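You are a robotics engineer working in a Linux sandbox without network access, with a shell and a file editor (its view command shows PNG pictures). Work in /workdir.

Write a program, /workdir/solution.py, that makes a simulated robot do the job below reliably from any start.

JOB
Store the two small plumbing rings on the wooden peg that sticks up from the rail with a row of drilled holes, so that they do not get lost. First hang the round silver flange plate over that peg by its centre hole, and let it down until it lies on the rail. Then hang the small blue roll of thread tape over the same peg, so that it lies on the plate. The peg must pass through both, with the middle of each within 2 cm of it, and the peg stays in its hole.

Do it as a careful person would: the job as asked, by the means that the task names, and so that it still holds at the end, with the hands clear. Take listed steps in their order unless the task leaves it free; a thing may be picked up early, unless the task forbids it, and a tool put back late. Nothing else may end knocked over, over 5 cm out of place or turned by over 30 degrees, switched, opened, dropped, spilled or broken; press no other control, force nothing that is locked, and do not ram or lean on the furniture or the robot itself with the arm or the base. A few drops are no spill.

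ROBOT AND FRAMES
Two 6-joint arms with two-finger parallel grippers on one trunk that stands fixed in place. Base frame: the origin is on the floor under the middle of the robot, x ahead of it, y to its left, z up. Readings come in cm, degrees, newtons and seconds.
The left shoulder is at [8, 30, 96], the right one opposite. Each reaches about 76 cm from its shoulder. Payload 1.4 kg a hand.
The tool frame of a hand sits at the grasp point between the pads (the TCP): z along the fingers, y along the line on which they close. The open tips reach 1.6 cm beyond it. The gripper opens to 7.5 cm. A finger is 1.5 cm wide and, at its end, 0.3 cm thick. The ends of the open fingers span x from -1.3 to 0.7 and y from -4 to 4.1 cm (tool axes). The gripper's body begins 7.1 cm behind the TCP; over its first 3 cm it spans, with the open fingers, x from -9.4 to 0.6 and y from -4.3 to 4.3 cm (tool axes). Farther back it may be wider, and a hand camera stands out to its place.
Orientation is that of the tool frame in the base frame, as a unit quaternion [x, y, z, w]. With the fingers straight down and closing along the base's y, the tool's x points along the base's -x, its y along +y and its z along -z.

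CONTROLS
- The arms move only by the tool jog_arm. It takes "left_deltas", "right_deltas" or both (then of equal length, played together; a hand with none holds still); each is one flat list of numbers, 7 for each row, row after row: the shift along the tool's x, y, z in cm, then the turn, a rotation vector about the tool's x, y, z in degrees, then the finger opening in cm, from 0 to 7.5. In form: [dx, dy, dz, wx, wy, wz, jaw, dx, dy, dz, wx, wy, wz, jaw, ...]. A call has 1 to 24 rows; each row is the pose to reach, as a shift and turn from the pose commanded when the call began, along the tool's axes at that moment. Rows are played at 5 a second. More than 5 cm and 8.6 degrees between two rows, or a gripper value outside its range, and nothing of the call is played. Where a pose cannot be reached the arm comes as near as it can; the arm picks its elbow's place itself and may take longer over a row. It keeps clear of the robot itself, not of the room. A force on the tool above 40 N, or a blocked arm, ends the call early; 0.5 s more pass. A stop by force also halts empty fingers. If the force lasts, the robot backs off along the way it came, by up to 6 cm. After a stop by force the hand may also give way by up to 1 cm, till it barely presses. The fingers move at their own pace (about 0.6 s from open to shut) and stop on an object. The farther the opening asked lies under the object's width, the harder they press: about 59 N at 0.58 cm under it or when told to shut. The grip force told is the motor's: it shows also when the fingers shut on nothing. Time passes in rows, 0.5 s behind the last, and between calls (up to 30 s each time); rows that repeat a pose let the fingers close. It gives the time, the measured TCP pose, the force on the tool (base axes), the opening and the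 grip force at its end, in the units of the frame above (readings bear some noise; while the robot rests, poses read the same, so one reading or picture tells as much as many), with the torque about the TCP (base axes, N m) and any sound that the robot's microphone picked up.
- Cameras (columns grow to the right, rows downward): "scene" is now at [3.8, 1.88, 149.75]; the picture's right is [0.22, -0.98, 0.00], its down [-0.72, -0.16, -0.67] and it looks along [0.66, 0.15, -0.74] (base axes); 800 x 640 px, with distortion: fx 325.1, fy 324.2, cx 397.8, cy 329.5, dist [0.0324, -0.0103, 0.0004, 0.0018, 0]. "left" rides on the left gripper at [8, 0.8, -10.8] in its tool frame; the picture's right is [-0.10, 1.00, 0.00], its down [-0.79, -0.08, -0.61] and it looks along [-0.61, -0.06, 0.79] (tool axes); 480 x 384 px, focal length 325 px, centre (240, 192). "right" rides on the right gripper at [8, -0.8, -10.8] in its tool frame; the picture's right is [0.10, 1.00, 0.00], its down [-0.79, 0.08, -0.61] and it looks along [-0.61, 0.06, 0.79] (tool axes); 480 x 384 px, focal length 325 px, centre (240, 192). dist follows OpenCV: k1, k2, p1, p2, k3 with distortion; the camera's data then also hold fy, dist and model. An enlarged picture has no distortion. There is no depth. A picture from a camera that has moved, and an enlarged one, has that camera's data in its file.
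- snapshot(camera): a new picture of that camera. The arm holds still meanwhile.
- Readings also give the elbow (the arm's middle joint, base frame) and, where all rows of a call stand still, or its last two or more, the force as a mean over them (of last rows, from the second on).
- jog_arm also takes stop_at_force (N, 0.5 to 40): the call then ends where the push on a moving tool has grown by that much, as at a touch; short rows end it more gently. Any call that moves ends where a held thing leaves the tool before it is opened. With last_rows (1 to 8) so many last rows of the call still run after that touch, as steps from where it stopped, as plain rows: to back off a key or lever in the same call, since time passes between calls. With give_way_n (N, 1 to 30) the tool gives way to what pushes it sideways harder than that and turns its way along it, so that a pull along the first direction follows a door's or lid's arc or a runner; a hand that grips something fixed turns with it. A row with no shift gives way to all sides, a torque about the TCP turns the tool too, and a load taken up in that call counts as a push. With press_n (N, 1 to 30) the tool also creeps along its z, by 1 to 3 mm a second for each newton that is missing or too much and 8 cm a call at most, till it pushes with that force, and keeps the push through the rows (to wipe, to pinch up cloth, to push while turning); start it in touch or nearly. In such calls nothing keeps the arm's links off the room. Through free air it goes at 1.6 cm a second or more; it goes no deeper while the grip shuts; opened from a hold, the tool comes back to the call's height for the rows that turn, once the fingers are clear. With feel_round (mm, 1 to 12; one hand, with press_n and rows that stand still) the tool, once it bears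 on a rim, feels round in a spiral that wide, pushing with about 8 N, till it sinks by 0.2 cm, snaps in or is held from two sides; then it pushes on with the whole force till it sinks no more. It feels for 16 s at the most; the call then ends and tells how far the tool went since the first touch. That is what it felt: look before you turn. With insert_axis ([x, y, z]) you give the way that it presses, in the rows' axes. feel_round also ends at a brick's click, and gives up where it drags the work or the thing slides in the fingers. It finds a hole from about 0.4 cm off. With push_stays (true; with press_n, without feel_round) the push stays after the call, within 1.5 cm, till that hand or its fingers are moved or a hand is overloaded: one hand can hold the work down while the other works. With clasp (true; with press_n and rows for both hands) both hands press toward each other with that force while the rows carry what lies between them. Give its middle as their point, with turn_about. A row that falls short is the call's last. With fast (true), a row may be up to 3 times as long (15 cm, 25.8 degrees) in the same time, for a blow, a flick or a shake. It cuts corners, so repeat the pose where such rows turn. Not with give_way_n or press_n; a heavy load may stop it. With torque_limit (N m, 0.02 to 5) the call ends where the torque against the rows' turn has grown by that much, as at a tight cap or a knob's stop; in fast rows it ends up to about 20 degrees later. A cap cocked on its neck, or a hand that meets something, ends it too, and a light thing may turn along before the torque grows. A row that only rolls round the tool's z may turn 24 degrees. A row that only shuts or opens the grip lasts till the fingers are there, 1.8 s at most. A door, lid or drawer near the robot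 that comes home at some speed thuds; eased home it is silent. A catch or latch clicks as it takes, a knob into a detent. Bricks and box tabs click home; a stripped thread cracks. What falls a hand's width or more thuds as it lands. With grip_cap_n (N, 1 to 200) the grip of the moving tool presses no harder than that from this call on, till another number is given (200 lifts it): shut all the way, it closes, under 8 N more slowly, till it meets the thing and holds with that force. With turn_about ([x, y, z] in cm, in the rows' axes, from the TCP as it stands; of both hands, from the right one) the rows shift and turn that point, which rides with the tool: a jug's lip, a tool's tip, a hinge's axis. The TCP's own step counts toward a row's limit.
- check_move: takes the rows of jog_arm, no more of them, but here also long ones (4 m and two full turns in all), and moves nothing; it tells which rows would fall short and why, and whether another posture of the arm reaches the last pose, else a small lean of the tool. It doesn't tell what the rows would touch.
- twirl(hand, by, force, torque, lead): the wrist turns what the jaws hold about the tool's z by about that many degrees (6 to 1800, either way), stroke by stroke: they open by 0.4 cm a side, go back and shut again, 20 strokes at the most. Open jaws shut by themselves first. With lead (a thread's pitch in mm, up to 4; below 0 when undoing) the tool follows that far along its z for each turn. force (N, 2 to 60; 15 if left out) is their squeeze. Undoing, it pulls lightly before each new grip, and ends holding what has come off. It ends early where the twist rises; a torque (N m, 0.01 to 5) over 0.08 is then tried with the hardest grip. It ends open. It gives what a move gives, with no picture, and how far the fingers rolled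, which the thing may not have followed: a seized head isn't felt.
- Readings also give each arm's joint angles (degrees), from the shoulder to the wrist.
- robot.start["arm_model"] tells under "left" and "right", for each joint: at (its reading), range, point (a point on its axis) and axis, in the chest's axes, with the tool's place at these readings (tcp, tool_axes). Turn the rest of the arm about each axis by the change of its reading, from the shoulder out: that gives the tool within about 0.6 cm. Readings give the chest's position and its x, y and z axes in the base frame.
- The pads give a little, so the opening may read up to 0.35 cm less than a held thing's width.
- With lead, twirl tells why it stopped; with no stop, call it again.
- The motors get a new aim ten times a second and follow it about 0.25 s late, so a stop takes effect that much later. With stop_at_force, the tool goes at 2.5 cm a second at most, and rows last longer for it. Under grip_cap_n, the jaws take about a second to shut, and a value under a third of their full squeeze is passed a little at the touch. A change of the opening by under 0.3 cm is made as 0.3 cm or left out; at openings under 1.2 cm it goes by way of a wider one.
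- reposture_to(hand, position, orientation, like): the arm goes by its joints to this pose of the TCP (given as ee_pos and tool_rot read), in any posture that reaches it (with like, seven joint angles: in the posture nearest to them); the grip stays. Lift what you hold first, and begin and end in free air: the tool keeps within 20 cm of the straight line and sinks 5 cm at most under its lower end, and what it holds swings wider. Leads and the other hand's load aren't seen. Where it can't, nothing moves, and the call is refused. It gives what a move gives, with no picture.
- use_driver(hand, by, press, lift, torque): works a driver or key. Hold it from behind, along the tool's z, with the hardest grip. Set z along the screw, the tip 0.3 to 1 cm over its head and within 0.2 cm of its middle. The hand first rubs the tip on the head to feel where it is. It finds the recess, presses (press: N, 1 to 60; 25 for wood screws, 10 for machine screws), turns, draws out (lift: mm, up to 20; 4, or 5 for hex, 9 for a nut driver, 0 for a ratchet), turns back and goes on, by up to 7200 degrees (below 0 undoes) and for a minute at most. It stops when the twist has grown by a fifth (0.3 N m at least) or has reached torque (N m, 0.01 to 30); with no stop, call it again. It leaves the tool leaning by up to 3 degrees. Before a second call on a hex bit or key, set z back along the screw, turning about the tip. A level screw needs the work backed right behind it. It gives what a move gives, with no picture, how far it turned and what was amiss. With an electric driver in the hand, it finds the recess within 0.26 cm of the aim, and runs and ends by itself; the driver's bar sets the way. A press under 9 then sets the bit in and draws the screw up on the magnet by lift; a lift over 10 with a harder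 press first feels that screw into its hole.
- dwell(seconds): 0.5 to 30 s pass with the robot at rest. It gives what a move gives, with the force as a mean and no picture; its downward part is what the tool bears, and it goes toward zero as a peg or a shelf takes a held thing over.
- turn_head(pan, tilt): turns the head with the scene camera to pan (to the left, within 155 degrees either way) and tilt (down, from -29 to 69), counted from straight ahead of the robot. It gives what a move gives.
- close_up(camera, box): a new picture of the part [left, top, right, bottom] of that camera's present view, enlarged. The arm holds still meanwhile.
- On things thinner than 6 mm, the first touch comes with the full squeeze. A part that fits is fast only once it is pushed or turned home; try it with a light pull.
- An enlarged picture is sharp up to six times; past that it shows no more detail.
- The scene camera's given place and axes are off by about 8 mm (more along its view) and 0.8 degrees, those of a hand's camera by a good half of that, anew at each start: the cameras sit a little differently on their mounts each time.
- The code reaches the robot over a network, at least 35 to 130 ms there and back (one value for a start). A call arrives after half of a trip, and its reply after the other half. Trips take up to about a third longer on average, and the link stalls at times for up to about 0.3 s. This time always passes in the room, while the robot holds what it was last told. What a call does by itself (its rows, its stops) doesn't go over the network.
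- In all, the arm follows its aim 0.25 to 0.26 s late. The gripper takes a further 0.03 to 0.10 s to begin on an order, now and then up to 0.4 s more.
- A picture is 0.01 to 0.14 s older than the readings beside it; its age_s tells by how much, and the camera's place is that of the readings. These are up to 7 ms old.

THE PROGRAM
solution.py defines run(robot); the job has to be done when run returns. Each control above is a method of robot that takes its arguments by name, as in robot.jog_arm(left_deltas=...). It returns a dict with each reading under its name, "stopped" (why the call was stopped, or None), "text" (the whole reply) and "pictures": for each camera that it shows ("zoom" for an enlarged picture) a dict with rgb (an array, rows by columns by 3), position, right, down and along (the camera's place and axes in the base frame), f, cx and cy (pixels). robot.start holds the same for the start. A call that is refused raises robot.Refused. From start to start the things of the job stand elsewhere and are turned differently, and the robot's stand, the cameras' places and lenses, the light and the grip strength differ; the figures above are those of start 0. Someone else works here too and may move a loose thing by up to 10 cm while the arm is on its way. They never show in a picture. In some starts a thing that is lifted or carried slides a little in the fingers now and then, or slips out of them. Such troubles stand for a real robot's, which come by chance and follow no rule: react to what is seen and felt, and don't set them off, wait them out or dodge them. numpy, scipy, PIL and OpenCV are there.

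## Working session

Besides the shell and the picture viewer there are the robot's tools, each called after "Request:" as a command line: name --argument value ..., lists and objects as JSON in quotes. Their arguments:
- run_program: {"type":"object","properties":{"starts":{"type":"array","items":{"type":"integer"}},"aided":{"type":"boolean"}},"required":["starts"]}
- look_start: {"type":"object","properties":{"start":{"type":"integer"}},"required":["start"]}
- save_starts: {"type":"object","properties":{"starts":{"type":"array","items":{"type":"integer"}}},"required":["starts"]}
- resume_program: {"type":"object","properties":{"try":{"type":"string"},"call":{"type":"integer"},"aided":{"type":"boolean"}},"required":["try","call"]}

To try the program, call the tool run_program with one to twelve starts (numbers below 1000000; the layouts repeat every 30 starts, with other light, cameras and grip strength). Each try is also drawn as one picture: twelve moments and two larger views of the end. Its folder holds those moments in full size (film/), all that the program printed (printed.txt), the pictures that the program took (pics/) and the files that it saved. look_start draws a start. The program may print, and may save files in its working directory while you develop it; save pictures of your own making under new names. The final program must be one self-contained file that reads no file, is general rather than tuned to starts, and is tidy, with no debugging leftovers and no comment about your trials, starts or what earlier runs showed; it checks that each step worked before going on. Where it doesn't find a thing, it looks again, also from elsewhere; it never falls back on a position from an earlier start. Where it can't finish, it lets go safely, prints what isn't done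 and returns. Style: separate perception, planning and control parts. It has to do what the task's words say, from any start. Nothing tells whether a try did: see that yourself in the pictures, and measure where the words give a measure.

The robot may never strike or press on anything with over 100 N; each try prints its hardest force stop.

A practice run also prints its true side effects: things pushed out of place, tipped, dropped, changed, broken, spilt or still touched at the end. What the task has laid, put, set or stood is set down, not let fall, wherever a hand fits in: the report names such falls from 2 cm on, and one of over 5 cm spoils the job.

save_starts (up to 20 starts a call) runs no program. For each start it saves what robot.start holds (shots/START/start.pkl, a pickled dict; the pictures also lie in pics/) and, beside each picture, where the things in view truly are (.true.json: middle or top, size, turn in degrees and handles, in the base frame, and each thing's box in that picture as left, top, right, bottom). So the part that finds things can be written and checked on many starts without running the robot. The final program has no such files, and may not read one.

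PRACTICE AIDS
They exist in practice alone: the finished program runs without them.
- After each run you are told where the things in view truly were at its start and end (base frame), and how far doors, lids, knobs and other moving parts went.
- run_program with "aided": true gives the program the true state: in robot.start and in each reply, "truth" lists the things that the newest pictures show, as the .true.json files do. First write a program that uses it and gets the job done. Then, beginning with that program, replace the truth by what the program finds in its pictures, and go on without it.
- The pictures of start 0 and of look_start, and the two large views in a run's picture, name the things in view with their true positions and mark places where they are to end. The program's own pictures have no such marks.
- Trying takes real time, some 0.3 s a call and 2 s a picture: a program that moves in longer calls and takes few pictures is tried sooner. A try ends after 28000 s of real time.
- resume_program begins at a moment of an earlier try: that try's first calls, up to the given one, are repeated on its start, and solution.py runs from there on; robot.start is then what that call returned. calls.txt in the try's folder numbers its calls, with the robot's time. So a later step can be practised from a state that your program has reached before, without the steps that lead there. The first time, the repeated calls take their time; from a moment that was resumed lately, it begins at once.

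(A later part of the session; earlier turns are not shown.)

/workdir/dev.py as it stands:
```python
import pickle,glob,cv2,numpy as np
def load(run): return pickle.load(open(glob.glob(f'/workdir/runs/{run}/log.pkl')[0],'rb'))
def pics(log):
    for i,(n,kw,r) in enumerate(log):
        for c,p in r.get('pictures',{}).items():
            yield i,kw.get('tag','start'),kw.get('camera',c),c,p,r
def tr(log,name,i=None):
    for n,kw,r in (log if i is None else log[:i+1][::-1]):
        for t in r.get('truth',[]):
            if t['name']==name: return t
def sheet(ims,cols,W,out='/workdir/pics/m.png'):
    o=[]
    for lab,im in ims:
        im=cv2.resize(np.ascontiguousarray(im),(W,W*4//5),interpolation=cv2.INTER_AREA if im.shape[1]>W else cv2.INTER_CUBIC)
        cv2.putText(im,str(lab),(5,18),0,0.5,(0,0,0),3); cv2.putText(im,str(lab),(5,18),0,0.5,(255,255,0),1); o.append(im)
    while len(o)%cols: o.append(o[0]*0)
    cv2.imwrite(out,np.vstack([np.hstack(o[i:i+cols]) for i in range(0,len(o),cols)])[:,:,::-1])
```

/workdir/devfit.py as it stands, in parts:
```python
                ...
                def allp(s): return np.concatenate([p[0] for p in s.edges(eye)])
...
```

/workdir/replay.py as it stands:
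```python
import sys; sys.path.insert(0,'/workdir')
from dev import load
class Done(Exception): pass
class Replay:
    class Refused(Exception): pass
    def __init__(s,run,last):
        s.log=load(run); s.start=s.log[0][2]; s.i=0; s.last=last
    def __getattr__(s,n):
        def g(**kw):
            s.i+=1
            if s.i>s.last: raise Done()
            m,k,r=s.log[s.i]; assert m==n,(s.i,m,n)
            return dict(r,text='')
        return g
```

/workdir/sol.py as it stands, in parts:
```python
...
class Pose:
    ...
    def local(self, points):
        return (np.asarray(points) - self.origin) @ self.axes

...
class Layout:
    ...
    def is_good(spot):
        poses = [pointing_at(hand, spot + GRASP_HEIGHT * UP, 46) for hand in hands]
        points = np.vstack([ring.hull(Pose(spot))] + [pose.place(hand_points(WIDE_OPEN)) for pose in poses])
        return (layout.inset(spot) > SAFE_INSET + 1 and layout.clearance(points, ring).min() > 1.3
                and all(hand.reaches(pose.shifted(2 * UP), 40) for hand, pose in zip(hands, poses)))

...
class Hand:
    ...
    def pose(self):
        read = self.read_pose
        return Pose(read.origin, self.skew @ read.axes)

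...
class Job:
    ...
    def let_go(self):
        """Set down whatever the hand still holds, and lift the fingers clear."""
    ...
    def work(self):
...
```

Request:
run_program --starts '[76,77,78,79,80,81,82,83,84,85]' --aided true

```text
start 76: the program ran to its end; ended at 187 s after 134 calls; force stops 0; side effects: none; picture: runs/044_start76/film.png
truly, at the start (base frame, cm): pipe flange middle [55.0, -5.0, 90.5], turned 0.0 degrees; fitter's bench top top [93.0, -5.0, 90.0], turned 90.0 degrees; thread tape middle [56.2, 7.5, 90.7], turned -115.0 degrees; shelf pin middle [55.0, -30.0, 90.8], turned 178.0 degrees; sanding disc middle [55.5, 22.0, 90.1], turned 0.0 degrees; wood glue bottle middle [58.0, 37.0, 98.4], turned 60.0 degrees; shelf pin middle [59.3, -22.4, 90.8], turned -163.0 degrees; hardware tray middle [61.0, -35.0, 91.5], turned 90.0 degrees; cup hinge middle [62.5, -27.3, 91.1], turned -177.0 degrees; cup hinge middle [62.4, -35.4, 91.1], turned -171.0 degrees; shelf pin middle [63.3, -22.5, 90.8], turned -171.0 degrees; sanding disc middle [58.0, 51.0, 90.1], turned 0.0 degrees; shelf pin middle [66.7, -22.4, 90.8], turned -165.0 degrees; joining peg middle [65.0, 13.5, 93.7], turned 0.0 degrees; dowelled rail middle [65.0, 11.0, 91.7], turned 90.0 degrees; digital level button middle [72.5, 49.8, 95.0], slid to -0.0 (shut 0.0, open 0.4)
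truly, at the end (base frame, cm): pipe flange middle [65.2, 13.3, 93.8], turned -17.0 degrees; fitter's bench top top [93.0, -5.0, 90.0], turned 90.0 degrees; thread tape middle [65.0, 13.7, 95.0], turned -106.0 degrees; shelf pin middle [55.0, -30.0, 90.8], turned 178.0 degrees; wood glue bottle middle [58.0, 37.0, 98.4], turned 60.0 degrees; sanding disc middle [55.5, 22.0, 90.1], turned 0.0 degrees; shelf pin middle [59.3, -22.4, 90.8], turned -163.0 degrees; hardware tray middle [61.0, -35.0, 91.5], turned 90.0 degrees; cup hinge middle [62.5, -27.3, 91.1], turned -177.0 degrees; cup hinge middle [62.4, -35.4, 91.1], turned -171.0 degrees; shelf pin middle [63.3, -22.5, 90.8], turned -171.0 degrees; sanding disc middle [58.0, 51.0, 90.1], turned 0.0 degrees; shelf pin middle [66.7, -22.4, 90.8], turned -165.0 degrees; joining peg middle [65.0, 13.5, 93.7], turned 0.0 degrees; dowelled rail middle [65.0, 11.0, 91.7], turned 90.0 degrees; filled rail middle [82.0, 25.0, 90.9], turned 86.0 degrees
truly, parts that move: digital level button slides from 0 (shut) to 4 (open) mm: -0 at the start, -0 to -0 on the way, -0 at the end; hinge stile screw slides from 0 (shut) to 14 (open) mm: 0 at the start, 0 to 0 on the way, 0 at the end; drill chuck turns from 0 (shut) to 360 (open) degrees: 0 at the start, 0 to 0 on the way, 0 at the end

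start 77: the program ran to its end; ended at 327 s after 226 calls; force stops 0; side effects: none; picture: runs/044_start77/film.png
truly, at the start (base frame, cm): pipe flange middle [55.0, -5.0, 90.5], turned 0.0 degrees; fitter's bench top top [93.0, -5.0, 90.0], turned 90.0 degrees; thread tape middle [57.4, 7.4, 90.7], turned 107.0 degrees; sanding disc middle [55.5, 22.0, 90.1], turned 0.0 degrees; wood glue bottle middle [58.0, 37.0, 98.4], turned 60.0 degrees; shelf pin middle [59.3, -22.4, 90.8], turned -163.0 degrees; hardware tray middle [61.0, -35.0, 91.5], turned 90.0 degrees; cup hinge middle [62.5, -27.3, 91.1], turned -177.0 degrees; cup hinge middle [62.4, -35.4, 91.1], turned -171.0 degrees; shelf pin middle [63.3, -22.5, 90.8], turned -171.0 degrees; sanding disc middle [58.0, 51.0, 90.1], turned 0.0 degrees; shelf pin middle [66.7, -22.4, 90.8], turned -165.0 degrees; joining peg middle [65.0, 13.5, 93.7], turned 0.0 degrees; dowelled rail middle [65.0, 11.0, 91.7], turned 90.0 degrees; digital level button middle [72.5, 49.8, 95.0], slid to -0.0 (shut 0.0, open 0.4); drawer pull middle [62.0, -65.0, 90.5], turned 97.0 degrees
truly, at the end (base frame, cm): pipe flange middle [65.2, 13.5, 93.8], turned -23.0 degrees; fitter's bench top top [93.0, -5.0, 90.0], turned 90.0 degrees; thread tape middle [65.3, 13.4, 95.0], turned 116.0 degrees; wood glue bottle middle [58.0, 37.0, 98.4], turned 60.0 degrees; sanding disc middle [55.5, 22.0, 90.1], turned 0.0 degrees; shelf pin middle [59.3, -22.4, 90.8], turned -163.0 degrees; hardware tray middle [61.0, -35.0, 91.5], turned 90.0 degrees; cup hinge middle [62.5, -27.3, 91.1], turned -177.0 degrees; cup hinge middle [62.4, -35.4, 91.1], turned -171.0 degrees; shelf pin middle [63.3, -22.5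, 90.8], turned -171.0 degrees; shelf pin middle [66.7, -22.4, 90.8], turned -165.0 degrees; sanding disc middle [58.0, 51.0, 90.1], turned 0.0 degrees; joining peg middle [65.0, 13.5, 93.7], turned 0.0 degrees; dowelled rail middle [65.0, 11.0, 91.7], turned 90.0 degrees; filled rail middle [82.0, 25.0, 90.9], turned 86.0 degrees; digital level middle [72.0, 57.0, 92.2], turned 92.0 degrees
truly, parts that move: digital level button slides from 0 (shut) to 4 (open) mm: -0 at the start, -0 to -0 on the way, -0 at the end; hinge stile screw slides from 0 (shut) to 14 (open) mm: 0 at the start, 0 to 0 on the way, 0 at the end; drill chuck turns from 0 (shut) to 360 (open) degrees: 0 at the start, 0 to 0 on the way, 0 at the end

start 78: the program ran to its end; ended at 163 s after 119 calls; force stops 0; side effects: none; picture: runs/044_start78/film.png
truly, at the start (base frame, cm): pipe flange middle [60.0, -5.0, 90.5], turned 0.0 degrees; fitter's bench top top [98.0, -5.0, 90.0], turned 90.0 degrees; thread tape middle [58.7, 5.6, 90.7], turned 44.0 degrees; sanding disc middle [60.5, 22.0, 90.1], turned 0.0 degrees; wood glue bottle middle [63.0, 37.0, 98.4], turned 60.0 degrees; shelf pin middle [64.3, -22.4, 90.8], turned -163.0 degrees; hardware tray middle [66.0, -35.0, 91.5], turned 90.0 degrees; cup hinge middle [67.5, -27.3, 91.1], turned -177.0 degrees; cup hinge middle [67.4, -35.4, 91.1], turned -171.0 degrees; shelf pin middle [68.3, -22.5, 90.8], turned -171.0 degrees; sanding disc middle [63.0, 51.0, 90.1], turned 0.0 degrees; shelf pin middle [71.7, -22.4, 90.8], turned -165.0 degrees; joining peg middle [70.0, 13.5, 93.7], turned 0.0 degrees; dowelled rail middle [70.0, 11.0, 91.7], turned 90.0 degrees; cabinet knob middle [71.2, -46.8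, 91.7], turned 110.0 degrees; digital level button middle [77.5, 49.8, 95.0], slid to -0.0 (shut 0.0, open 0.4)
truly, at the end (base frame, cm): pipe flange middle [70.2, 13.5, 93.8], turned -14.0 degrees; fitter's bench top top [98.0, -5.0, 90.0], turned 90.0 degrees; thread tape middle [70.0, 13.4, 95.0], turned 54.0 degrees; sanding disc middle [60.5, 22.0, 90.1], turned 0.0 degrees; wood glue bottle middle [63.0, 37.0, 98.4], turned 60.0 degrees; shelf pin middle [64.3, -22.4, 90.8], turned -163.0 degrees; hardware tray middle [66.0, -35.0, 91.5], turned 90.0 degrees; cup hinge middle [67.5, -27.3, 91.1], turned -177.0 degrees; cup hinge middle [67.4, -35.4, 91.1], turned -171.0 degrees; shelf pin middle [68.3, -22.5, 90.8], turned -171.0 degrees; sanding disc middle [63.0, 51.0, 90.1], turned 0.0 degrees; joining peg middle [70.0, 13.5, 93.7], turned 0.0 degrees; shelf pin middle [71.7, -22.4, 90.8], turned -165.0 degrees; dowelled rail middle [70.0, 11.0, 91.7], turned 90.0 degrees; cabinet knob middle [71.2, -46.8, 91.7], turned 110.0 degrees; digital level middle [77.0, 57.0, 92.2], turned 92.0 degrees
truly, parts that move: digital level button slides from 0 (shut) to 4 (open) mm: -0 at the start, -0 to -0 on the way, -0 at the end; hinge stile screw slides from 0 (shut) to 14 (open) mm: 0 at the start, 0 to 0 on the way, 0 at the end

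start 79: the program ran to its end; ended at 139 s after 104 calls; force stops 0; side effects: none; picture: runs/044_start79/film.png
truly, at the start (base frame, cm): pipe flange middle [55.0, 0.0, 90.5], turned 0.0 degrees; fitter's bench top top [93.0, 0.0, 90.0], turned 90.0 degrees; thread tape middle [57.3, 11.5, 90.7], turned -171.0 degrees; shelf pin middle [55.0, -25.0, 90.8], turned 178.0 degrees; sanding disc middle [55.5, 27.0, 90.1], turned 0.0 degrees; cabinet knob middle [56.7, -41.8, 91.7], turned 70.0 degrees; hardware tray middle [61.0, -30.0, 91.5], turned 90.0 degrees; shelf pin middle [59.3, -17.4, 90.8], turned -163.0 degrees; cup hinge middle [62.4, -30.4, 91.1], turned -171.0 degrees; wood glue bottle middle [58.0, 42.0, 98.4], turned 60.0 degrees; cup hinge middle [62.5, -22.3, 91.1], turned -177.0 degrees; shelf pin middle [63.3, -17.5, 90.8], turned -171.0 degrees; joining peg middle [65.0, 18.5, 93.7], turned 0.0 degrees; dowelled rail middle [65.0, 16.0, 91.7], turned 90.0 degrees; shelf pin middle [66.7, -17.4, 90.8], turned -165.0 degrees; sanding disc middle [58.0, 56.0, 90.1], turned 0.0 degrees
truly, at the end (base frame, cm): pipe flange middle [65.1, 18.5, 93.8], turned -6.0 degrees; fitter's bench top top [93.0, 0.0, 90.0], turned 90.0 degrees; thread tape middle [65.2, 18.6, 95.0], turned -163.0 degrees; shelf pin middle [55.0, -25.0, 90.8], turned 178.0 degrees; sanding disc middle [55.5, 27.0, 90.1], turned 0.0 degrees; cabinet knob middle [56.7, -41.8, 91.7], turned 70.0 degrees; hardware tray middle [61.0, -30.0, 91.5], turned 90.0 degrees; shelf pin middle [59.3, -17.4, 90.8], turned -163.0 degrees; cup hinge middle [62.4, -30.4, 91.1], turned -171.0 degrees; cup hinge middle [62.5, -22.3, 91.1], turned -177.0 degrees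; joining peg middle [65.0, 18.5, 93.7], turned 0.0 degrees; shelf pin middle [63.3, -17.5, 90.8], turned -171.0 degrees; dowelled rail middle [65.0, 16.0, 91.7], turned 90.0 degrees; shelf pin middle [66.7, -17.4, 90.8], turned -165.0 degrees; sanding disc middle [58.0, 56.0, 90.1], turned 0.0 degrees; filled rail middle [82.0, 30.0, 90.9], turned 86.0 degrees
truly, parts that move: hinge stile screw slides from 0 (shut) to 14 (open) mm: 0 at the start, 0 to 0 on the way, 0 at the end

start 80: the program ran to its end; ended at 260 s after 183 calls; force stops 0; side effects: none; picture: runs/044_start80/film.png
truly, at the start (base frame, cm): pipe flange middle [55.0, 0.0, 90.5], turned 0.0 degrees; fitter's bench top top [93.0, 0.0, 90.0], turned 90.0 degrees; thread tape middle [55.8, 13.3, 90.7], turned -175.0 degrees; shelf pin middle [55.0, -25.0, 90.8], turned 178.0 degrees; sanding disc middle [55.5, 27.0, 90.1], turned 0.0 degrees; hardware tray middle [61.0, -30.0, 91.5], turned 90.0 degrees; wood glue bottle middle [58.0, 42.0, 98.4], turned 60.0 degrees; shelf pin middle [59.3, -17.4, 90.8], turned -163.0 degrees; cup hinge middle [62.4, -30.4, 91.1], turned -171.0 degrees; cup hinge middle [62.5, -22.3, 91.1], turned -177.0 degrees; shelf pin middle [63.3, -17.5, 90.8], turned -171.0 degrees; joining peg middle [65.0, 18.5, 93.7], turned 0.0 degrees; dowelled rail middle [65.0, 16.0, 91.7], turned 90.0 degrees; shelf pin middle [66.7, -17.4, 90.8], turned -165.0 degrees; drawer pull middle [62.0, -60.0, 90.5], turned 97.0 degrees; drawer pull middle [68.0, -58.0, 90.5], turned 80.0 degrees
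truly, at the end (base frame, cm): pipe flange middle [65.1, 18.3, 93.8], turned -13.0 degrees; fitter's bench top top [93.0, 0.0, 90.0], turned 90.0 degrees; thread tape middle [65.1, 18.6, 95.0], turned -168.0 degrees; shelf pin middle [55.0, -25.0, 90.8], turned 178.0 degrees; sanding disc middle [55.5, 27.0, 90.1], turned 0.0 degrees; hardware tray middle [61.0, -30.0, 91.5], turned 90.0 degrees; shelf pin middle [59.3, -17.4, 90.8], turned -163.0 degrees; cup hinge middle [62.4, -30.4, 91.1], turned -171.0 degrees; cup hinge middle [62.5, -22.3, 91.1], turned -177.0 degrees; joining peg middle [65.0, 18.5, 93.7], turned 0.0 degrees; shelf pin middle [63.3, -17.5, 90.8], turned -171.0 degrees; dowelled rail middle [65.0, 16.0, 91.7], turned 90.0 degrees; shelf pin middle [66.7, -17.4, 90.8], turned -165.0 degrees; sanding disc middle [58.0, 56.0, 90.1], turned 0.0 degrees; drawer pull middle [62.0, -60.0, 90.5], turned 97.0 degrees; drawer pull middle [68.0, -58.0, 90.5], turned 80.0 degrees
truly, parts that move: digital level button slides from 0 (shut) to 4 (open) mm: -0 at the start, -0 to -0 on the way, -0 at the end; hinge stile screw slides from 0 (shut) to 14 (open) mm: 0 at the start, 0 to 0 on the way, 0 at the end; drill chuck turns from 0 (shut) to 360 (open) degrees: 0 at the start, 0 to 0 on the way, 0 at the end

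start 81: the program ran to its end; ended at 154 s after 109 calls; force stops 0; side effects: none; picture: runs/044_start81/film.png
truly, at the start (base frame, cm): pipe flange middle [55.0, 0.0, 90.5], turned 0.0 degrees; fitter's bench top top [93.0, 0.0, 90.0], turned 90.0 degrees; thread tape middle [53.6, 17.1, 90.7], turned 89.0 degrees; shelf pin middle [55.0, -25.0, 90.8], turned 178.0 degrees; sanding disc middle [55.5, 27.0, 90.1], turned 0.0 degrees; cabinet knob middle [57.3, -37.0, 91.7], turned 65.0 degrees; hardware tray middle [61.0, -30.0, 91.5], turned 90.0 degrees; wood glue bottle middle [58.0, 42.0, 98.4], turned 60.0 degrees; shelf pin middle [59.3, -17.4, 90.8], turned -163.0 degrees; cup hinge middle [62.4, -30.4, 91.1], turned -171.0 degrees; cup hinge middle [62.5, -22.3, 91.1], turned -177.0 degrees; shelf pin middle [63.3, -17.5, 90.8], turned -171.0 degrees; joining peg middle [65.0, 18.5, 93.7], turned 0.0 degrees; dowelled rail middle [65.0, 16.0, 91.7], turned 90.0 degrees; shelf pin middle [66.7, -17.4, 90.8], turned -165.0 degrees; digital level button middle [72.5, 54.8, 95.0], slid to -0.0 (shut 0.0, open 0.4)
truly, at the end (base frame, cm): pipe flange middle [65.2, 18.4, 93.8], turned -16.0 degrees; fitter's bench top top [93.0, 0.0, 90.0], turned 90.0 degrees; thread tape middle [65.1, 18.6, 95.0], turned 93.0 degrees; shelf pin middle [55.0, -25.0, 90.8], turned 178.0 degrees; sanding disc middle [55.5, 27.0, 90.1], turned 0.0 degrees; cabinet knob middle [57.3, -37.0, 91.7], turned 65.0 degrees; hardware tray middle [61.0, -30.0, 91.5], turned 90.0 degrees; shelf pin middle [59.3, -17.4, 90.8], turned -163.0 degrees; cup hinge middle [62.4, -30.4, 91.1], turned -171.0 degrees; cup hinge middle [62.5, -22.3, 91.1],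 turned -177.0 degrees; joining peg middle [65.0, 18.5, 93.7], turned 0.0 degrees; shelf pin middle [63.3, -17.5, 90.8], turned -171.0 degrees; cabinet knob middle [65.8, -37.3, 91.7], turned 95.0 degrees; dowelled rail middle [65.0, 15.9, 91.7], turned 90.0 degrees; shelf pin middle [66.7, -17.4, 90.8], turned -165.0 degrees; sanding disc middle [58.0, 56.0, 90.1], turned 0.0 degrees
truly, parts that move: digital level button slides from 0 (shut) to 4 (open) mm: -0 at the start, -0 to -0 on the way, -0 at the end; hinge stile screw slides from 0 (shut) to 14 (open) mm: 0 at the start, 0 to 0 on the way, 0 at the end

start 82: the program ran to its end; ended at 143 s after 107 calls; force stops 0; side effects: none; picture: runs/044_start82/film.png
truly, at the start (base frame, cm): pipe flange middle [55.0, 0.0, 90.5], turned 0.0 degrees; fitter's bench top top [93.0, 0.0, 90.0], turned 90.0 degrees; thread tape middle [50.5, 15.7, 90.7], turned 162.0 degrees; shelf pin middle [55.0, -25.0, 90.8], turned 178.0 degrees; sanding disc middle [55.5, 27.0, 90.1], turned 0.0 degrees; hardware tray middle [61.0, -30.0, 91.5], turned 90.0 degrees; shelf pin middle [59.3, -17.4, 90.8], turned -163.0 degrees; wood glue bottle middle [58.0, 42.0, 98.4], turned 60.0 degrees; cup hinge middle [62.4, -30.4, 91.1], turned -171.0 degrees; cup hinge middle [62.5, -22.3, 91.1], turned -177.0 degrees; shelf pin middle [63.3, -17.5, 90.8], turned -171.0 degrees; joining peg middle [65.0, 18.5, 93.7], turned 0.0 degrees; dowelled rail middle [65.0, 16.0, 91.7], turned 90.0 degrees; shelf pin middle [66.7, -17.4, 90.8], turned -165.0 degrees; sanding disc middle [58.0, 56.0, 90.1], turned 0.0 degrees; drawer pull middle [68.0, -58.0, 90.5], turned 80.0 degrees
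truly, at the end (base frame, cm): pipe flange middle [65.4, 18.5, 93.8], turned -10.0 degrees; fitter's bench top top [93.0, 0.0, 90.0], turned 90.0 degrees; thread tape middle [65.0, 18.6, 95.0], turned 169.0 degrees; shelf pin middle [55.0, -25.0, 90.8], turned 178.0 degrees; sanding disc middle [55.5, 27.0, 90.1], turned 0.0 degrees; hardware tray middle [61.0, -30.0, 91.5], turned 90.0 degrees; shelf pin middle [59.3, -17.4, 90.8], turned -163.0 degrees; cup hinge middle [62.4, -30.4, 91.1], turned -171.0 degrees; cup hinge middle [62.5, -22.3, 91.1], turned -177.0 degrees; joining peg middle [65.1, 18.5, 93.7], turned 0.0 degrees; shelf pin middle [63.3, -17.5, 90.8], turned -171.0 degrees; dowelled rail middle [65.0, 16.0, 91.7], turned 90.0 degrees; shelf pin middle [66.7, -17.4, 90.8], turned -165.0 degrees; sanding disc middle [58.0, 56.0, 90.1], turned 0.0 degrees; filled rail middle [82.0, 30.0, 90.9], turned 86.0 degrees; drawer pull middle [68.0, -58.0, 90.5], turned 80.0 degrees
truly, parts that move: digital level button slides from 0 (shut) to 4 (open) mm: -0 at the start, -0 to -0 on the way, -0 at the end; hinge stile screw slides from 0 (shut) to 14 (open) mm: 0 at the start, 0 to 0 on the way, 0 at the end; drill chuck turns from 0 (shut) to 360 (open) degrees: 0 at the start, 0 to 0 on the way, 0 at the end

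start 83: the program ran to its end; ended at 161 s after 113 calls; force stops 0; side effects: none; picture: runs/044_start83/film.png
truly, at the start (base frame, cm): pipe flange middle [55.0, 0.0, 90.5], turned 0.0 degrees; fitter's bench top top [93.0, 0.0, 90.0], turned 90.0 degrees; thread tape middle [50.6, 12.3, 90.7], turned -147.0 degrees; shelf pin middle [55.0, -25.0, 90.8], turned 178.0 degrees; sanding disc middle [55.5, 27.0, 90.1], turned 0.0 degrees; hardware tray middle [61.0, -30.0, 91.5], turned 90.0 degrees; wood glue bottle middle [58.0, 42.0, 98.4], turned 60.0 degrees; shelf pin middle [59.3, -17.4, 90.8], turned -163.0 degrees; cup hinge middle [62.4, -30.4, 91.1], turned -171.0 degrees; cup hinge middle [62.5, -22.3, 91.1], turned -177.0 degrees; shelf pin middle [63.3, -17.5, 90.8], turned -171.0 degrees; joining peg middle [65.0, 18.5, 93.7], turned 0.0 degrees; dowelled rail middle [65.0, 16.0, 91.7], turned 90.0 degrees; shelf pin middle [66.7, -17.4, 90.8], turned -165.0 degrees; drawer pull middle [68.0, -58.0, 90.5], turned 80.0 degrees; digital level button middle [72.5, 54.8, 95.0], slid to -0.0 (shut 0.0, open 0.4)
truly, at the end (base frame, cm): pipe flange middle [64.9, 18.3, 93.8], turned -16.0 degrees; fitter's bench top top [93.0, 0.0, 90.0], turned 90.0 degrees; thread tape middle [65.2, 18.4, 95.0], turned -136.0 degrees; shelf pin middle [55.0, -25.0, 90.8], turned 178.0 degrees; sanding disc middle [55.5, 27.0, 90.1], turned 0.0 degrees; hardware tray middle [61.0, -30.0, 91.5], turned 90.0 degrees; shelf pin middle [59.3, -17.4, 90.8], turned -163.0 degrees; cup hinge middle [62.4, -30.4, 91.1], turned -171.0 degrees; cup hinge middle [62.5, -22.3, 91.1], turned -177.0 degrees; joining peg middle [65.0, 18.5, 93.7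], turned 0.0 degrees; shelf pin middle [63.3, -17.5, 90.8], turned -171.0 degrees; dowelled rail middle [65.0, 16.0, 91.7], turned 90.0 degrees; shelf pin middle [66.7, -17.4, 90.8], turned -165.0 degrees; sanding disc middle [58.0, 56.0, 90.1], turned 0.0 degrees; filled rail middle [82.0, 30.0, 90.9], turned 86.0 degrees; drawer pull middle [68.0, -58.0, 90.5], turned 80.0 degrees
truly, parts that move: digital level button slides from 0 (shut) to 4 (open) mm: -0 at the start, -0 to -0 on the way, -0 at the end; hinge stile screw slides from 0 (shut) to 14 (open) mm: 0 at the start, 0 to 0 on the way, 0 at the end; drill chuck turns from 0 (shut) to 360 (open) degrees: 0 at the start, 0 to 0 on the way, 0 at the end

start 84: the program ran to its end; ended at 159 s after 113 calls; force stops 0; side effects: none; picture: runs/044_start84/film.png
truly, at the start (base frame, cm): pipe flange middle [55.0, -5.0, 90.5], turned 0.0 degrees; fitter's bench top top [93.0, -5.0, 90.0], turned 90.0 degrees; thread tape middle [51.3, 8.0, 90.7], turned 19.0 degrees; shelf pin middle [55.0, -30.0, 90.8], turned 178.0 degrees; sanding disc middle [55.5, 22.0, 90.1], turned 0.0 degrees; shelf pin middle [59.3, -22.4, 90.8], turned -163.0 degrees; wood glue bottle middle [58.0, 37.0, 98.4], turned 60.0 degrees; cabinet knob middle [57.3, -42.0, 91.7], turned 65.0 degrees; hardware tray middle [61.0, -35.0, 91.5], turned 90.0 degrees; cup hinge middle [62.5, -27.3, 91.1], turned -177.0 degrees; cup hinge middle [62.4, -35.4, 91.1], turned -171.0 degrees; cabinet knob middle [56.7, -46.8, 91.7], turned 70.0 degrees; shelf pin middle [63.3, -22.5, 90.8], turned -171.0 degrees; cabinet knob middle [61.4, -47.1, 91.7], turned 84.0 degrees; shelf pin middle [66.7, -22.4, 90.8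], turned -165.0 degrees; sanding disc middle [58.0, 51.0, 90.1], turned 0.0 degrees
truly, at the end (base frame, cm): pipe flange middle [65.2, 13.6, 93.8], turned -20.0 degrees; fitter's bench top top [93.0, -5.0, 90.0], turned 90.0 degrees; thread tape middle [65.2, 13.6, 95.1], turned 29.0 degrees; shelf pin middle [55.0, -30.0, 90.8], turned 178.0 degrees; wood glue bottle middle [58.0, 37.0, 98.4], turned 60.0 degrees; sanding disc middle [55.5, 22.0, 90.1], turned 0.0 degrees; shelf pin middle [59.3, -22.4, 90.8], turned -163.0 degrees; cabinet knob middle [57.3, -42.0, 91.7], turned 65.0 degrees; hardware tray middle [61.0, -35.0, 91.5], turned 90.0 degrees; cup hinge middle [62.5, -27.3, 91.1], turned -177.0 degrees; cup hinge middle [62.4, -35.4, 91.1], turned -171.0 degrees; cabinet knob middle [56.7, -46.8, 91.7], turned 70.0 degrees; shelf pin middle [63.3, -22.5, 90.8], turned -171.0 degrees; cabinet knob middle [61.4, -47.1, 91.7], turned 84.0 degrees; shelf pin middle [66.7, -22.4, 90.8], turned -165.0 degrees; joining peg middle [65.0, 13.5, 93.7], turned 0.0 degrees
truly, parts that move: hinge stile screw slides from 0 (shut) to 14 (open) mm: 0 at the start, 0 to 0 on the way, 0 at the end

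start 85: the program ran to its end; ended at 224 s after 153 calls; force stops 0; side effects: none; picture: runs/044_start85/film.png
truly, at the start (base frame, cm): pipe flange middle [55.0, -5.0, 90.5], turned 0.0 degrees; fitter's bench top top [93.0, -5.0, 90.0], turned 90.0 degrees; thread tape middle [57.4, 4.0, 90.7], turned -172.0 degrees; shelf pin middle [55.0, -30.0, 90.8], turned 178.0 degrees; sanding disc middle [55.5, 22.0, 90.1], turned 0.0 degrees; shelf pin middle [59.3, -22.4, 90.8], turned -163.0 degrees; wood glue bottle middle [58.0, 37.0, 98.4], turned 60.0 degrees; hardware tray middle [61.0, -35.0, 91.5], turned 90.0 degrees; cup hinge middle [62.5, -27.3, 91.1], turned -177.0 degrees; cabinet knob middle [56.7, -46.8, 91.7], turned 70.0 degrees; cup hinge middle [62.4, -35.4, 91.1], turned -171.0 degrees; shelf pin middle [63.3, -22.5, 90.8], turned -171.0 degrees; shelf pin middle [66.7, -22.4, 90.8], turned -165.0 degrees; sanding disc middle [58.0, 51.0, 90.1], turned 0.0 degrees; joining peg middle [65.0, 13.5, 93.7], turned 0.0 degrees; dowelled rail middle [65.0, 11.0, 91.7], turned 90.0 degrees
truly, at the end (base frame, cm): pipe flange middle [65.2, 13.3, 93.8], turned -17.0 degrees; fitter's bench top top [93.0, -5.0, 90.0], turned 90.0 degrees; thread tape middle [64.9, 13.5, 95.0], turned -160.0 degrees; shelf pin middle [55.0, -30.0, 90.8], turned 178.0 degrees; wood glue bottle middle [58.0, 37.0, 98.4], turned 60.0 degrees; sanding disc middle [55.5, 22.0, 90.1], turned 0.0 degrees; shelf pin middle [59.3, -22.4, 90.8], turned -163.0 degrees; hardware tray middle [61.0, -35.0, 91.5], turned 90.0 degrees; cup hinge middle [62.5, -27.3, 91.1], turned -177.0 degrees; cup hinge middle [62.4, -35.4, 91.1], turned -171.0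 degrees; shelf pin middle [63.3, -22.5, 90.8], turned -171.0 degrees; shelf pin middle [66.7, -22.4, 90.8], turned -165.0 degrees; sanding disc middle [58.0, 51.0, 90.1], turned 0.0 degrees; joining peg middle [65.0, 13.5, 93.7], turned 0.0 degrees; dowelled rail middle [65.0, 11.0, 91.7], turned 90.0 degrees; filled rail middle [82.0, 25.0, 90.9], turned 86.0 degrees
truly, parts that move: hinge stile screw slides from 0 (shut) to 14 (open) mm: 0 at the start, 0 to 0 on the way, 0 at the end
```

```bash
cd /workdir; for d in runs/044_start*; do echo "== $d"; grep "SETBACK\|release\|^pinched\|^put" $d/dbg.txt | sed 's/array//g' | cut -c1-150; done
```

```text
== runs/044_start76
SETBACK the bench's edge is not where it was l t51 tr[47. -2.] op3.0 0.1N el53 [51.6, -5.2, 90.5] [56.2, 7.5, 90.7]
pinched [-1.38 -0.07 -1.69] l t124 tr[43.  0.] op5.89 19.9N el32 [56.3, -4.4, 93.7]1 [56.2, 7.5, 90.7]
 release flan room 0.14 lag [ 0.14 -0.19  0.19] lean 2 [65.2, 13.4, 95.7]2 [56.2, 7.5, 90.7]
 release roll room 0.05 lag [-0.04 -0.14 -0.63] lean 0 [65.2, 13.3, 93.8] [65.0, 13.6, 95.1]
== runs/044_start77
SETBACK the fingers do not get to the flange plate l t34 tr[51. -3.] op3.01 0.1N el34 [57.3, -10.3, 90.5] [57.4, 7.4, 90.7]
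SETBACK the flange plate is not between the fingers l t129 tr[43.  0.] op4.38 0.1N el32 [54.2, -8.6, 90.5] [57.4, 7.4, 90.7]
SETBACK the fingers do not get round the flange plate l t224 tr[33.  5.] op7.49 0.0N el34 [48.4, -7.4, 90.5] [57.4, 7.4, 90.7]
pinched [-1.52 -0.02 -2.27] l t264 tr[42. -0.] op5.86 17.5N el32 [55.8, -7.1, 92.9] [57.4, 7.4, 90.7]
 release flan room 0.13 lag [-0.09  0.    0.66] lean 1 [65.1, 13.6, 96.3] [57.4, 7.4, 90.7]
 release roll room 0.08 lag [ 0.04  0.14 -0.8 ] lean 0 [65.2, 13.5, 93.8] [65.3, 13.4, 95.1]
== runs/044_start78
pinched [-1.31 -0.   -1.43] l t96 tr[43.  1.] op5.91 18.4N el28 [61.1, -1.4, 93.3]1 [58.7, 5.6, 90.7]
 release flan room 0.25 lag [0.71 0.07 0.62] lean 8 [70.1, 13.5, 95.7]8 [58.7, 5.6, 90.7]
 release roll room 0.05 lag [ 0.09 -0.   -0.7 ] lean 2 [70.2, 13.5, 93.8] [69.9, 13.4, 95.1]2
== runs/044_start79
pinched [-1.5  -0.17 -1.74] l t77 tr[41. -2.] op5.92 18.8N el53 [56.9, 0.0, 93.6]3 [57.3, 11.5, 90.7]
 release flan room 0.14 lag [ 0.1  -0.05 -0.13] lean 1 [65.2, 18.4, 95.8]2 [57.3, 11.5, 90.7]
 release roll room 0.02 lag [ 0.18 -0.05  0.25] lean 2 [65.1, 18.5, 93.8] [65.2, 18.6, 95.1]1
== runs/044_start80
SETBACK the flange plate is not where it was l t21 tr[44.  1.] op3.11 0.1N el44 [52.3, -9.5, 90.5] [55.8, 13.3, 90.7]
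SETBACK the bench's edge is not where it was l t78 tr[47. -1.] op3.0 0.1N el54 [52.2, -4.7, 90.5] [55.8, 13.3, 90.7]
pinched [-1.37 -0.1  -1.74] l t181 tr[42.  0.] op5.94 19.8N el28 [56.2, -4.0, 93.9]1 [55.8, 13.3, 90.7]
 release flan room 0.17 lag [0.23 0.04 0.46] lean 0 [65.1, 18.3, 95.9]1 [55.8, 13.3, 90.7]
SETBACK the rail is not where it was l t203 tr[47. -0.] op7.5 0.1N el78 [65.1, 18.3, 93.9] [55.8, 13.3, 90.7]
 release roll room 0.03 lag [ 0.06 -0.07 -0.26] lean 1 [65.1, 18.3, 93.8] [65.1, 18.6, 95.1]1
== runs/044_start81
SETBACK the flange plate is not where it was l t18 tr[35.  0.] op3.0 0.0N el43 [52.3, -7.7, 90.5] [53.6, 17.1, 90.7]
pinched [-1.48  0.01 -1.41] l t90 tr[43.  0.] op5.89 16.1N el32 [56.5, -5.9, 93.2] [53.6, 17.1, 90.7]
 release flan room 0.18 lag [ 0.1   0.09 -0.3 ] lean 1 [65.2, 18.4, 95.5]1 [53.6, 17.1, 90.7]
 release roll room 0.01 lag [-0.14 -0.1  -0.75] lean 2 [65.2, 18.4, 93.8] [65.0, 18.5, 95.1]2
== runs/044_start82
pinched [-1.71 -0.52 -1.8 ] l t76 tr[45.  1.] op5.87 16.3N el66 [56.5, 0.9, 93.5]1 [50.5, 15.7, 90.7]
 release flan room 0.23 lag [ 0.98 -0.38  1.43] lean 2 [65.4, 18.5, 95.6]2 [50.5, 15.7, 90.7]
 release roll room 0.04 lag [ 0.04 -0.12 -0.69] lean 1 [65.4, 18.5, 93.8] [65.0, 18.6, 95.1]1
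== runs/044_start83
SETBACK the flange plate is not where it was l t18 tr[39.  1.] op3.01 0.1N el40 [54.4, -5.0, 90.5] [50.6, 12.3, 90.7]
pinched [-1.44 -0.02 -1.55] l t89 tr[43.  0.] op5.88 16.2N el54 [56.6, -2.4, 93.4]1 [50.6, 12.3, 90.7]
 release flan room 0.22 lag [ 0.46 -0.03  0.41] lean 2 [65.0, 18.4, 95.7]1 [50.6, 12.3, 90.7]
 release roll room 0.08 lag [-0.02  0.11 -0.73] lean 1 [64.9, 18.3, 93.8] [65.0, 18.4, 95.1]1
== runs/044_start84
pinched [-1.61 -0.1  -1.73] l t97 tr[44. -1.] op5.8 16.8N el34 [56.4, -7.6, 92.4]3 [51.3, 8.0, 90.7]
 release flan room 0.14 lag [0.24 0.11 0.14] lean 1 [65.2, 13.6, 95.8]1 [51.3, 8.0, 90.7]
 release roll room 0.02 lag [ 0.08 -0.04 -0.56] lean 1 [65.2, 13.6, 93.8] [65.2, 13.6, 95.1]1
== runs/044_start85
SETBACK the bench's edge is not where it was l t52 tr[48. -1.] op2.99 0.0N el55 [51.7, -5.0, 90.5] [57.4, 4.0, 90.7]
pinched [-1.46  0.01 -1.61] l t120 tr[43.  0.] op5.87 16.8N el30 [56.9, -4.1, 93.5]1 [57.4, 4.0, 90.7]
 release flan room 0.19 lag [ 0.12 -0.07  0.23] lean 1 [65.2, 13.4, 95.7] [57.4, 4.0, 90.7]
SETBACK the flange plate does not lie in its place l t140 tr[44.  0.] op7.46 0.0N el75 [65.2, 13.3, 93.9] [57.4, 4.0, 90.7]
 release roll room 0.13 lag [-0.17 -0.08 -0.65] lean 1 [65.2, 13.3, 93.9] [64.9, 13.5, 95.1]1
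SETBACK the roll of tape does not lie in its place l t188 tr[45. -0.] op6.89 0.1N el76 [65.2, 13.3, 93.8] [64.9, 13.5, 95.0]
```

```bash
cd /workdir; sed 's/array//g' runs/044_start76/dbg.txt | cut -c1-150 | head -22; sed 's/array//g' runs/044_start77/dbg.txt | cut -c1-150 | grep -v both | sed -n '1,200p' | grep -n "" | sed -n '1,4p;22,36p;52,72p'
```

```text
survey [(([55. , -4.9, 90.1]), 0, 7.2), (([56.6,  7.6, 89.5]), 0, 8.8)]  0 [55.0, -5.0, 90.5] [56.2, 7.5, 90.7]
 down flan 4 [-0.21  0.05  1.14] l t25 tr[40.  0.] op0.0 9.6N el43
 press [0.01 0.03 0.18] [4.7, -3.1, 3.9]
  pull [-4.35  0.18] [-0.12 -0.05  0.2 ] [1.4, 0.4, 1.5] ([52.9, -4.8, 90.5], 0)
  pull [-1.57  0.03] [-0.1  -0.06  0.19] [5.2, -3.1, 3.6] ([51.5, -4.9, 90.5], 0)
 down flan 3 [3.87 0.12 1.94] l t47 tr[45. -1.] op3.0 0.0N el39
 press [4.01 0.14 0.22] [3.4, -4.2, 6.4]
  pull [-1.59  0.27] [4.03 0.2  0.22] [5.3, -3.9, 3.7] ([51.6, -5.2, 90.5], 0)
SETBACK the bench's edge is not where it was l t51 tr[47. -2.] op3.0 0.1N el53 [51.6, -5.2, 90.5] [56.2, 7.5, 90.7]
survey [(([51.6, -5.1, 90.1]), 0, 3.8), (([56.6,  7.6, 89.6]), 0, 8.8)]  0 [51.6, -5.2, 90.5] [56.2, 7.5, 90.7]
 down flan 4 [3.78 0.02 0.92] l t83 tr[44. -0.] op3.16 0.1N el38
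 press [3.82 0.03 0.21] [3.7, -4.6, 7.5]
  pull [-1.98  0.33] [3.75 0.13 0.22] [7.2, -4.9, 3.1] ([51.6, -5.2, 90.5], 0)
   inset 4.38 true 4.2 head 1.0
  pull [-2.53  0.42] [2.85 0.18 0.2 ] [6.7, -4.5, 2.4] ([49.9, -5.0, 90.5], 0)
   inset 2.65 true 2.5 head 1.5
  pull [-0.6  0.1] [2.84 0.19 0.18] [4.5, -2.8, 2.4] ([49.3, -4.9, 90.5], 0)
   inset 1.84 true 1.9 head 2.0
  pull [-0.6  0.1] [2.83 0.18 0.2 ] [6.0, -3.5, 1.8] ([48.8, -4.9, 90.5], 0)
   inset 1.19 true 1.4 head 2.0
  pull [-0.32  0.05] [2.83 0.17 0.17] [5.3, -4.1, 1.8] ([48.5, -4.8, 90.5], 0)
   inset 0.96 true 1.1 head 1.5
1:survey [(([54.6, -5.2, 91.3]), 0, 7.5), (([57.1,  7.2, 91.3]), 0, 9.9)]  0 [55.0, -5.0, 90.5] [57.4, 7.4, 90.7]
2: down flan 5 [1.94 0.91 1.21] l t34 tr[51. -3.] op3.01 0.1N el34
3:SETBACK the fingers do not get to the flange plate l t34 tr[51. -3.] op3.01 0.1N el34 [57.3, -10.3, 90.5] [57.4, 7.4, 90.7]
4:survey [(([ 56.7, -10.4,  91.5]), 0, 9.7), (([57.1,  7.2, 91.4]), 0, 10.0)]  0 [57.3, -10.3, 90.5] [57.4, 7.4, 90.7]
22:  pinch [-3.41 -0.17  1.13] [2.4, -5.5, 0.9]
23:  pinch [-2.74 -0.22 -0.21] [1.4, -2.5, 1.3]
24:  pinch [-3.37  0.17 -0.85] [-1.7, 1.8, 0.3]
25:  pinch [-2.9  -0.   -1.12] [-1.1, 1.0, 1.5]
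26:  pinch [-1.52 -0.04 -1.32] [-4.9, 5.6, 0.3]
27:SETBACK the flange plate is not between the fingers l t129 tr[43.  0.] op4.38 0.1N el32 [54.2, -8.6, 90.5] [57.4, 7.4, 90.7]
28:survey [(([53.6, -8.8, 91.5]), 0, 6.6), (([57.1,  7.2, 91.4]), 0, 10.0)]  0 [54.2, -8.6, 90.5] [57.4, 7.4, 90.7]
29: down flan 4 [-0.38 -0.14  1.22] l t159 tr[40. -0.] op0.0 0.0N el46
30: press [ 0.06 -0.01  0.16] [5.6, -4.5, 4.4]
31:  pull [-3.73  0.34] [-0.11 -0.01  0.21] [5.5, -3.8, 4.0] ([52.4, -8.4, 90.5], 0)
32:  pull [-1.33  0.15] [-0.18 -0.    0.22] [6.5, -3.6, 2.6] ([51.1, -8.2, 90.5], 0)
33: down flan 3 [ 3.59 -0.09  1.39] l t179 tr[44.  0.] op3.01 0.0N el44
34: press [3.66 0.   0.18] [4.0, -3.9, 5.1]
35:  pull [-1.27  0.47] [3.66 0.05 0.2 ] [5.4, -4.7, 2.3] ([51.2, -8.6, 90.5], 0)
36:   inset 4.01 true 3.8 head 1.0
52:  pinch [-3.95  0.42 -3.12] [-7.8, 5.6, -0.6]
53:  pinch [-4.09  0.98 -2.91] [-14.0, 6.7, 0.3]
54:  pinch [-3.21  1.02 -3.04] [-17.6, 8.4, -0.3]
55:  pinch [-3.14  0.92 -3.02] [-11.5, -1.6, 3.6]
56:SETBACK the fingers do not get round the flange plate l t224 tr[33.  5.] op7.49 0.0N el34 [48.4, -7.4, 90.5] [57.4, 7.4, 90.7]
57:survey [(([48.1, -7.6, 91.5]), 0, 0.8), (([57.2,  7.2, 91.4]), 0, 9.8)]  0 [48.4, -7.4, 90.5] [57.4, 7.4, 90.7]
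58:   inset 1.04 true 1.0 head 1.5
59:  pinch [-2.83 -0.06  1.33] [-2.0, 1.9, 0.9]
60:  pinch [-3.24 -0.13 -1.76] [-0.7, 0.6, 1.8]
61:  pinch [-1.4  -0.25 -2.21] [-5.6, 5.0, -0.8]
62:pinched [-1.52 -0.02 -2.27] l t264 tr[42. -0.] op5.86 17.5N el32 [55.8, -7.1, 92.9] [57.4, 7.4, 90.7]
63: release flan room 0.13 lag [-0.09  0.    0.66] lean 1 [65.1, 13.6, 96.3] [57.4, 7.4, 90.7]
64:inspect 1 [65.2, 13.5, 93.9] [57.4, 7.4, 90.7]
65: down roll 5 [-0.06 -0.08  0.87] l t297 tr[44.  0.] op6.88 0.1N el84
66:grasped [-0.09  0.01  0.59] l t303 tr[43.  0.] op5.18 16.3N el79 [65.2, 13.5, 93.9] [57.2, 7.3, 92.6]1
67: release roll room 0.08 lag [ 0.04  0.14 -0.8 ] lean 0 [65.2, 13.5, 93.8] [65.3, 13.4, 95.1]
68:inspect 2 [65.2, 13.5, 93.8] [65.3, 13.4, 95.0]
69:END l t327 tr[24.  0.] op6.88 0.1N el94 [65.2, 13.5, 93.8] [65.3, 13.4, 95.0]
```

```bash
cd /workdir; cat > t44.py <<'E'
from dev import *
import sys
ims=[]
for a in sys.argv[1].split(','):
    run,T=a.split(':'); log=load(run); t=0; allp=[]
    for i,(n,kw,r) in enumerate(log):
        t=r.get('time',t)
        if n=='snapshot' and t<=float(T)+0.5: allp+=[(t,i,kw.get('tag'),p) for p in r['pictures'].values()]
    t,i,tag,p=allp[-1]; ims.append((f'{run[-2:]} {t:.0f} {i} {tag}',p['rgb']))
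sheet(ims,int(sys.argv[2]),int(sys.argv[3]))
E
python t44.py 044_start76:51,044_start80:78,044_start85:52,044_start80:203,044_start85:140,044_start85:188 3 480
```

```text
(no output)
```

View /workdir/pics/m.png

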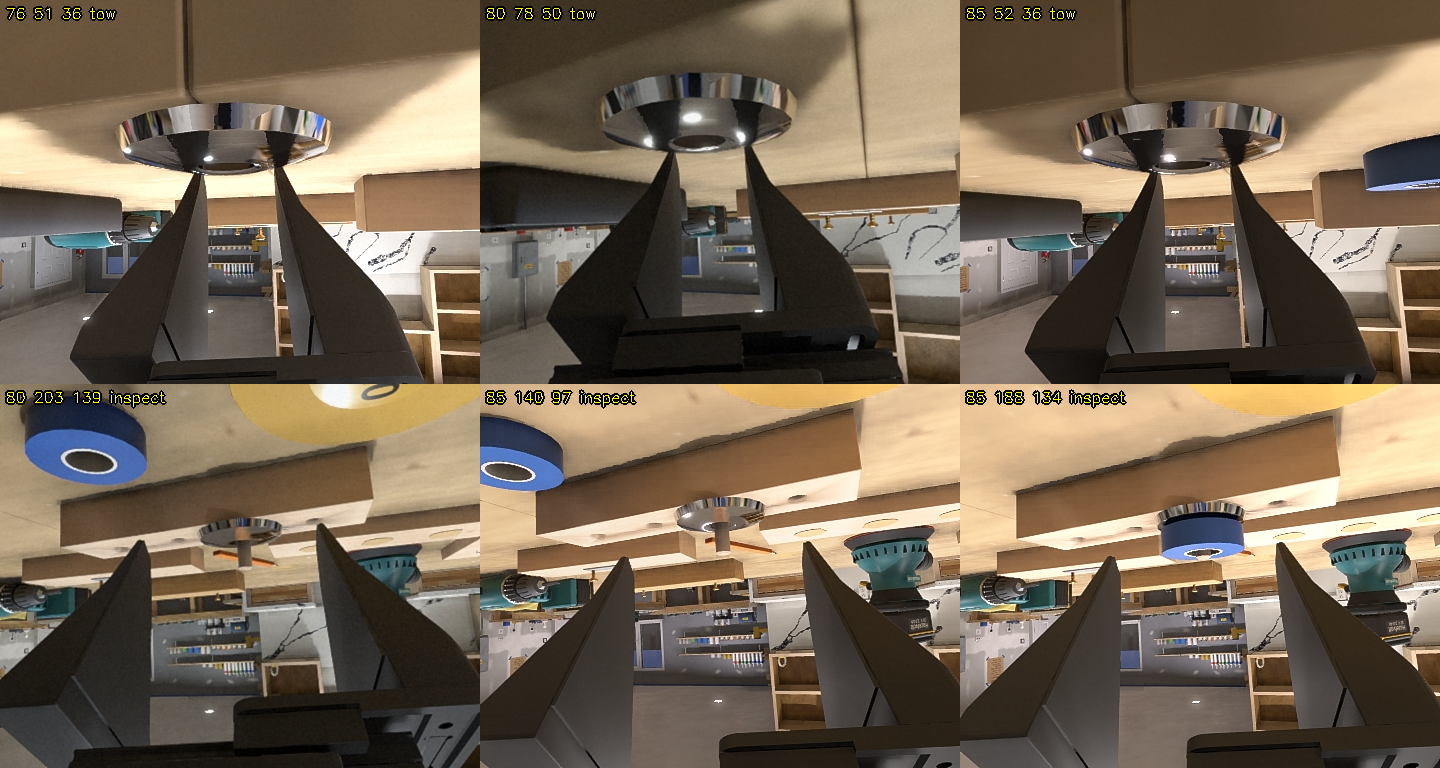

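```bash
cd /workdir; cat > t45.py <<'E'
from replay import *
import sol, numpy as np, pickle, copy
from sol import *
np.set_printoptions(precision=2,suppress=True,linewidth=200)
run=sys.argv[1]; R=Replay(run,10**6); R.last=len(R.log)-1
edges=[]; fe=sol.find_edge
def find_edge(view,point,distances,half):
    e=fe(view,point,distances,half)
    if half==12:
        t=[x for x in R.log[R.i][2].get('truth',[]) if x['name']=='pipe flange']; t0=[x for x in R.log[0][2]['truth'] if x['name']=='pipe flange'][0]
        if t: edges.append((run,R.i,view.rgb,view.focal,view.centre,view.camera.origin,view.camera.axes,view.free.copy(),point,distances,t[0]['centre'][0]-t0['centre'][0]+7.6,e and e.local(point)[0]))
    return e
sol.find_edge=find_edge
lo=sol.locate; last=[]
def locate(shape,view,expected,spread,is_good,**k):
    fits=[]
    def g(f): fits.append(f); return is_good(f)
    p=lo(shape,view,expected,spread,g,**k); f=fits[-1]
    last.append((R.i,type(shape).__name__,round(getattr(shape,'radius',0),1),p is not None,round(f.support,2),f.points,(f.pose.origin-expected.origin).round(2),round(f.pose.lean)))
    return p
sol.locate=locate
j=Job(R)
try:
    for k in range(6):
        try: j.work(); break
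        except Setback as e:
            print(run,'SB',R.i,e); [print('   ',*l) for l in last[-3:] if 'edge' not in str(e)]; j.let_go()
except Done: pass
pickle.dump(edges,open(f'/workdir/cache/edges_{run}.pkl','wb'))
rs=[l[4] for l in last if l[1]=='Rail']; print(run,'rail support',min(rs),np.median(rs))
E
mkdir -p cache; nproc; for s in 76 77 78 79 80 81 82 83 84 85; do echo 044_start$s; done | OMP_NUM_THREADS=1 xargs -P 4 -n1 python t45.py 2>&1 | cut -c1-160
```

```text
2
044_start79 rail support 0.69 0.75
044_start78 rail support 0.63 0.68
044_start76 SB 36 the bench's edge is not where it was
044_start76 rail support 0.69 0.735
044_start82 rail support 0.67 0.71
044_start81 SB 12 the flange plate is not where it was
    9 Turned 3.0 False 0.2 187 [ 0.12 -0.68 -0.12] 5
    12 Turned 3.0 False 0.18 116 [-2.95  0.47  1.11] 1
    12 Turned 3.0 False 0.29 176 [-0.52 -1.2   0.43] 35
044_start81 rail support 0.69 0.755
044_start77 SB 20 the fingers do not get to the flange plate
    16 Turned 3.0 True 0.74 180 [ 0.01 -0.01  0.04] 0
    18 Turned 3.0 True 0.72 181 [ 0.03  0.03 -0.01] 0
    20 Turned 3.0 True 0.73 180 [-0.02 -0.05 -0.01] 0
044_start77 SB 87 the flange plate is not between the fingers
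    80 Turned 3.0 True 0.61 194 [ 0.48 -0.08 -0.09] 1
    82 Turned 3.0 True 0.63 193 [-0.28 -0.07  0.03] 0
    84 Turned 3.0 True 0.65 191 [0.18 0.08 0.  ] 0
044_start77 SB 155 the fingers do not get round the flange plate
    151 Turned 3.0 True 0.57 188 [ 0.05 -0.13 -0.24] 1
    153 Turned 3.0 True 0.56 195 [-0.72 -0.01  0.13] 1
    155 Turned 3.0 True 0.54 197 [-0.1   0.07  0.03] 0
044_start77 rail support 0.71 0.76
044_start80 SB 14 the flange plate is not where it was
    12 Turned 3.0 True 0.61 106 [ 1.06  0.69 -0.54] 1
    14 Turned 3.0 False 0.13 171 [0.8  0.22 0.12] 1
    14 Turned 3.0 False 0.26 177 [ 0.18 -1.98  0.15] 21
044_start80 SB 50 the bench's edge is not where it was
044_start80 SB 139 the rail is not where it was
    135 Turned 3.0 True 0.69 175 [ 0.02  0.01 -0.02] 0
    135 Rail 0 True 0.74 286 [-0.02  0.14 -0.01] 0
    139 Rail 0 False 0.27 382 [0.89 0.03 1.47] 2
044_start80 rail support 0.27 0.745
044_start83 SB 12 the flange plate is not where it was
    9 Turned 3.0 False 0.19 189 [ 0.16 -0.83 -0.07] 3
    12 Turned 3.0 False 0.26 123 [ 2.87  1.35 -3.25] 1
    12 Turned 3.0 False 0.29 165 [-2.48 -3.2   2.25] 13
044_start83 rail support 0.66 0.74
044_start84 rail support 0.73 0.76
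044_start85 SB 36 the bench's edge is not where it was
044_start85 SB 97 the flange plate does not lie in its place
    96 Rail 0 True 0.73 358 [ 0.45 -0.17  0.69] 1
    97 Turned 2.7 False 0.43 227 [-0.49 -0.15  1.18] 4
    97 Turned 3.0 True 0.65 189 [-0.17 -0.04 -1.11] 2
044_start85 SB 134 the roll of tape does not lie in its place
    133 Rail 0 True 0.73 296 [0.18 0.01 0.3 ] 0
    134 Turned 2.7 True 0.78 227 [-0.19  0.08 -0.49] 0
    134 Turned 3.0 False 0.41 188 [ 0.76 -0.21 -0.12] 1
044_start85 rail support 0.62 0.745
```

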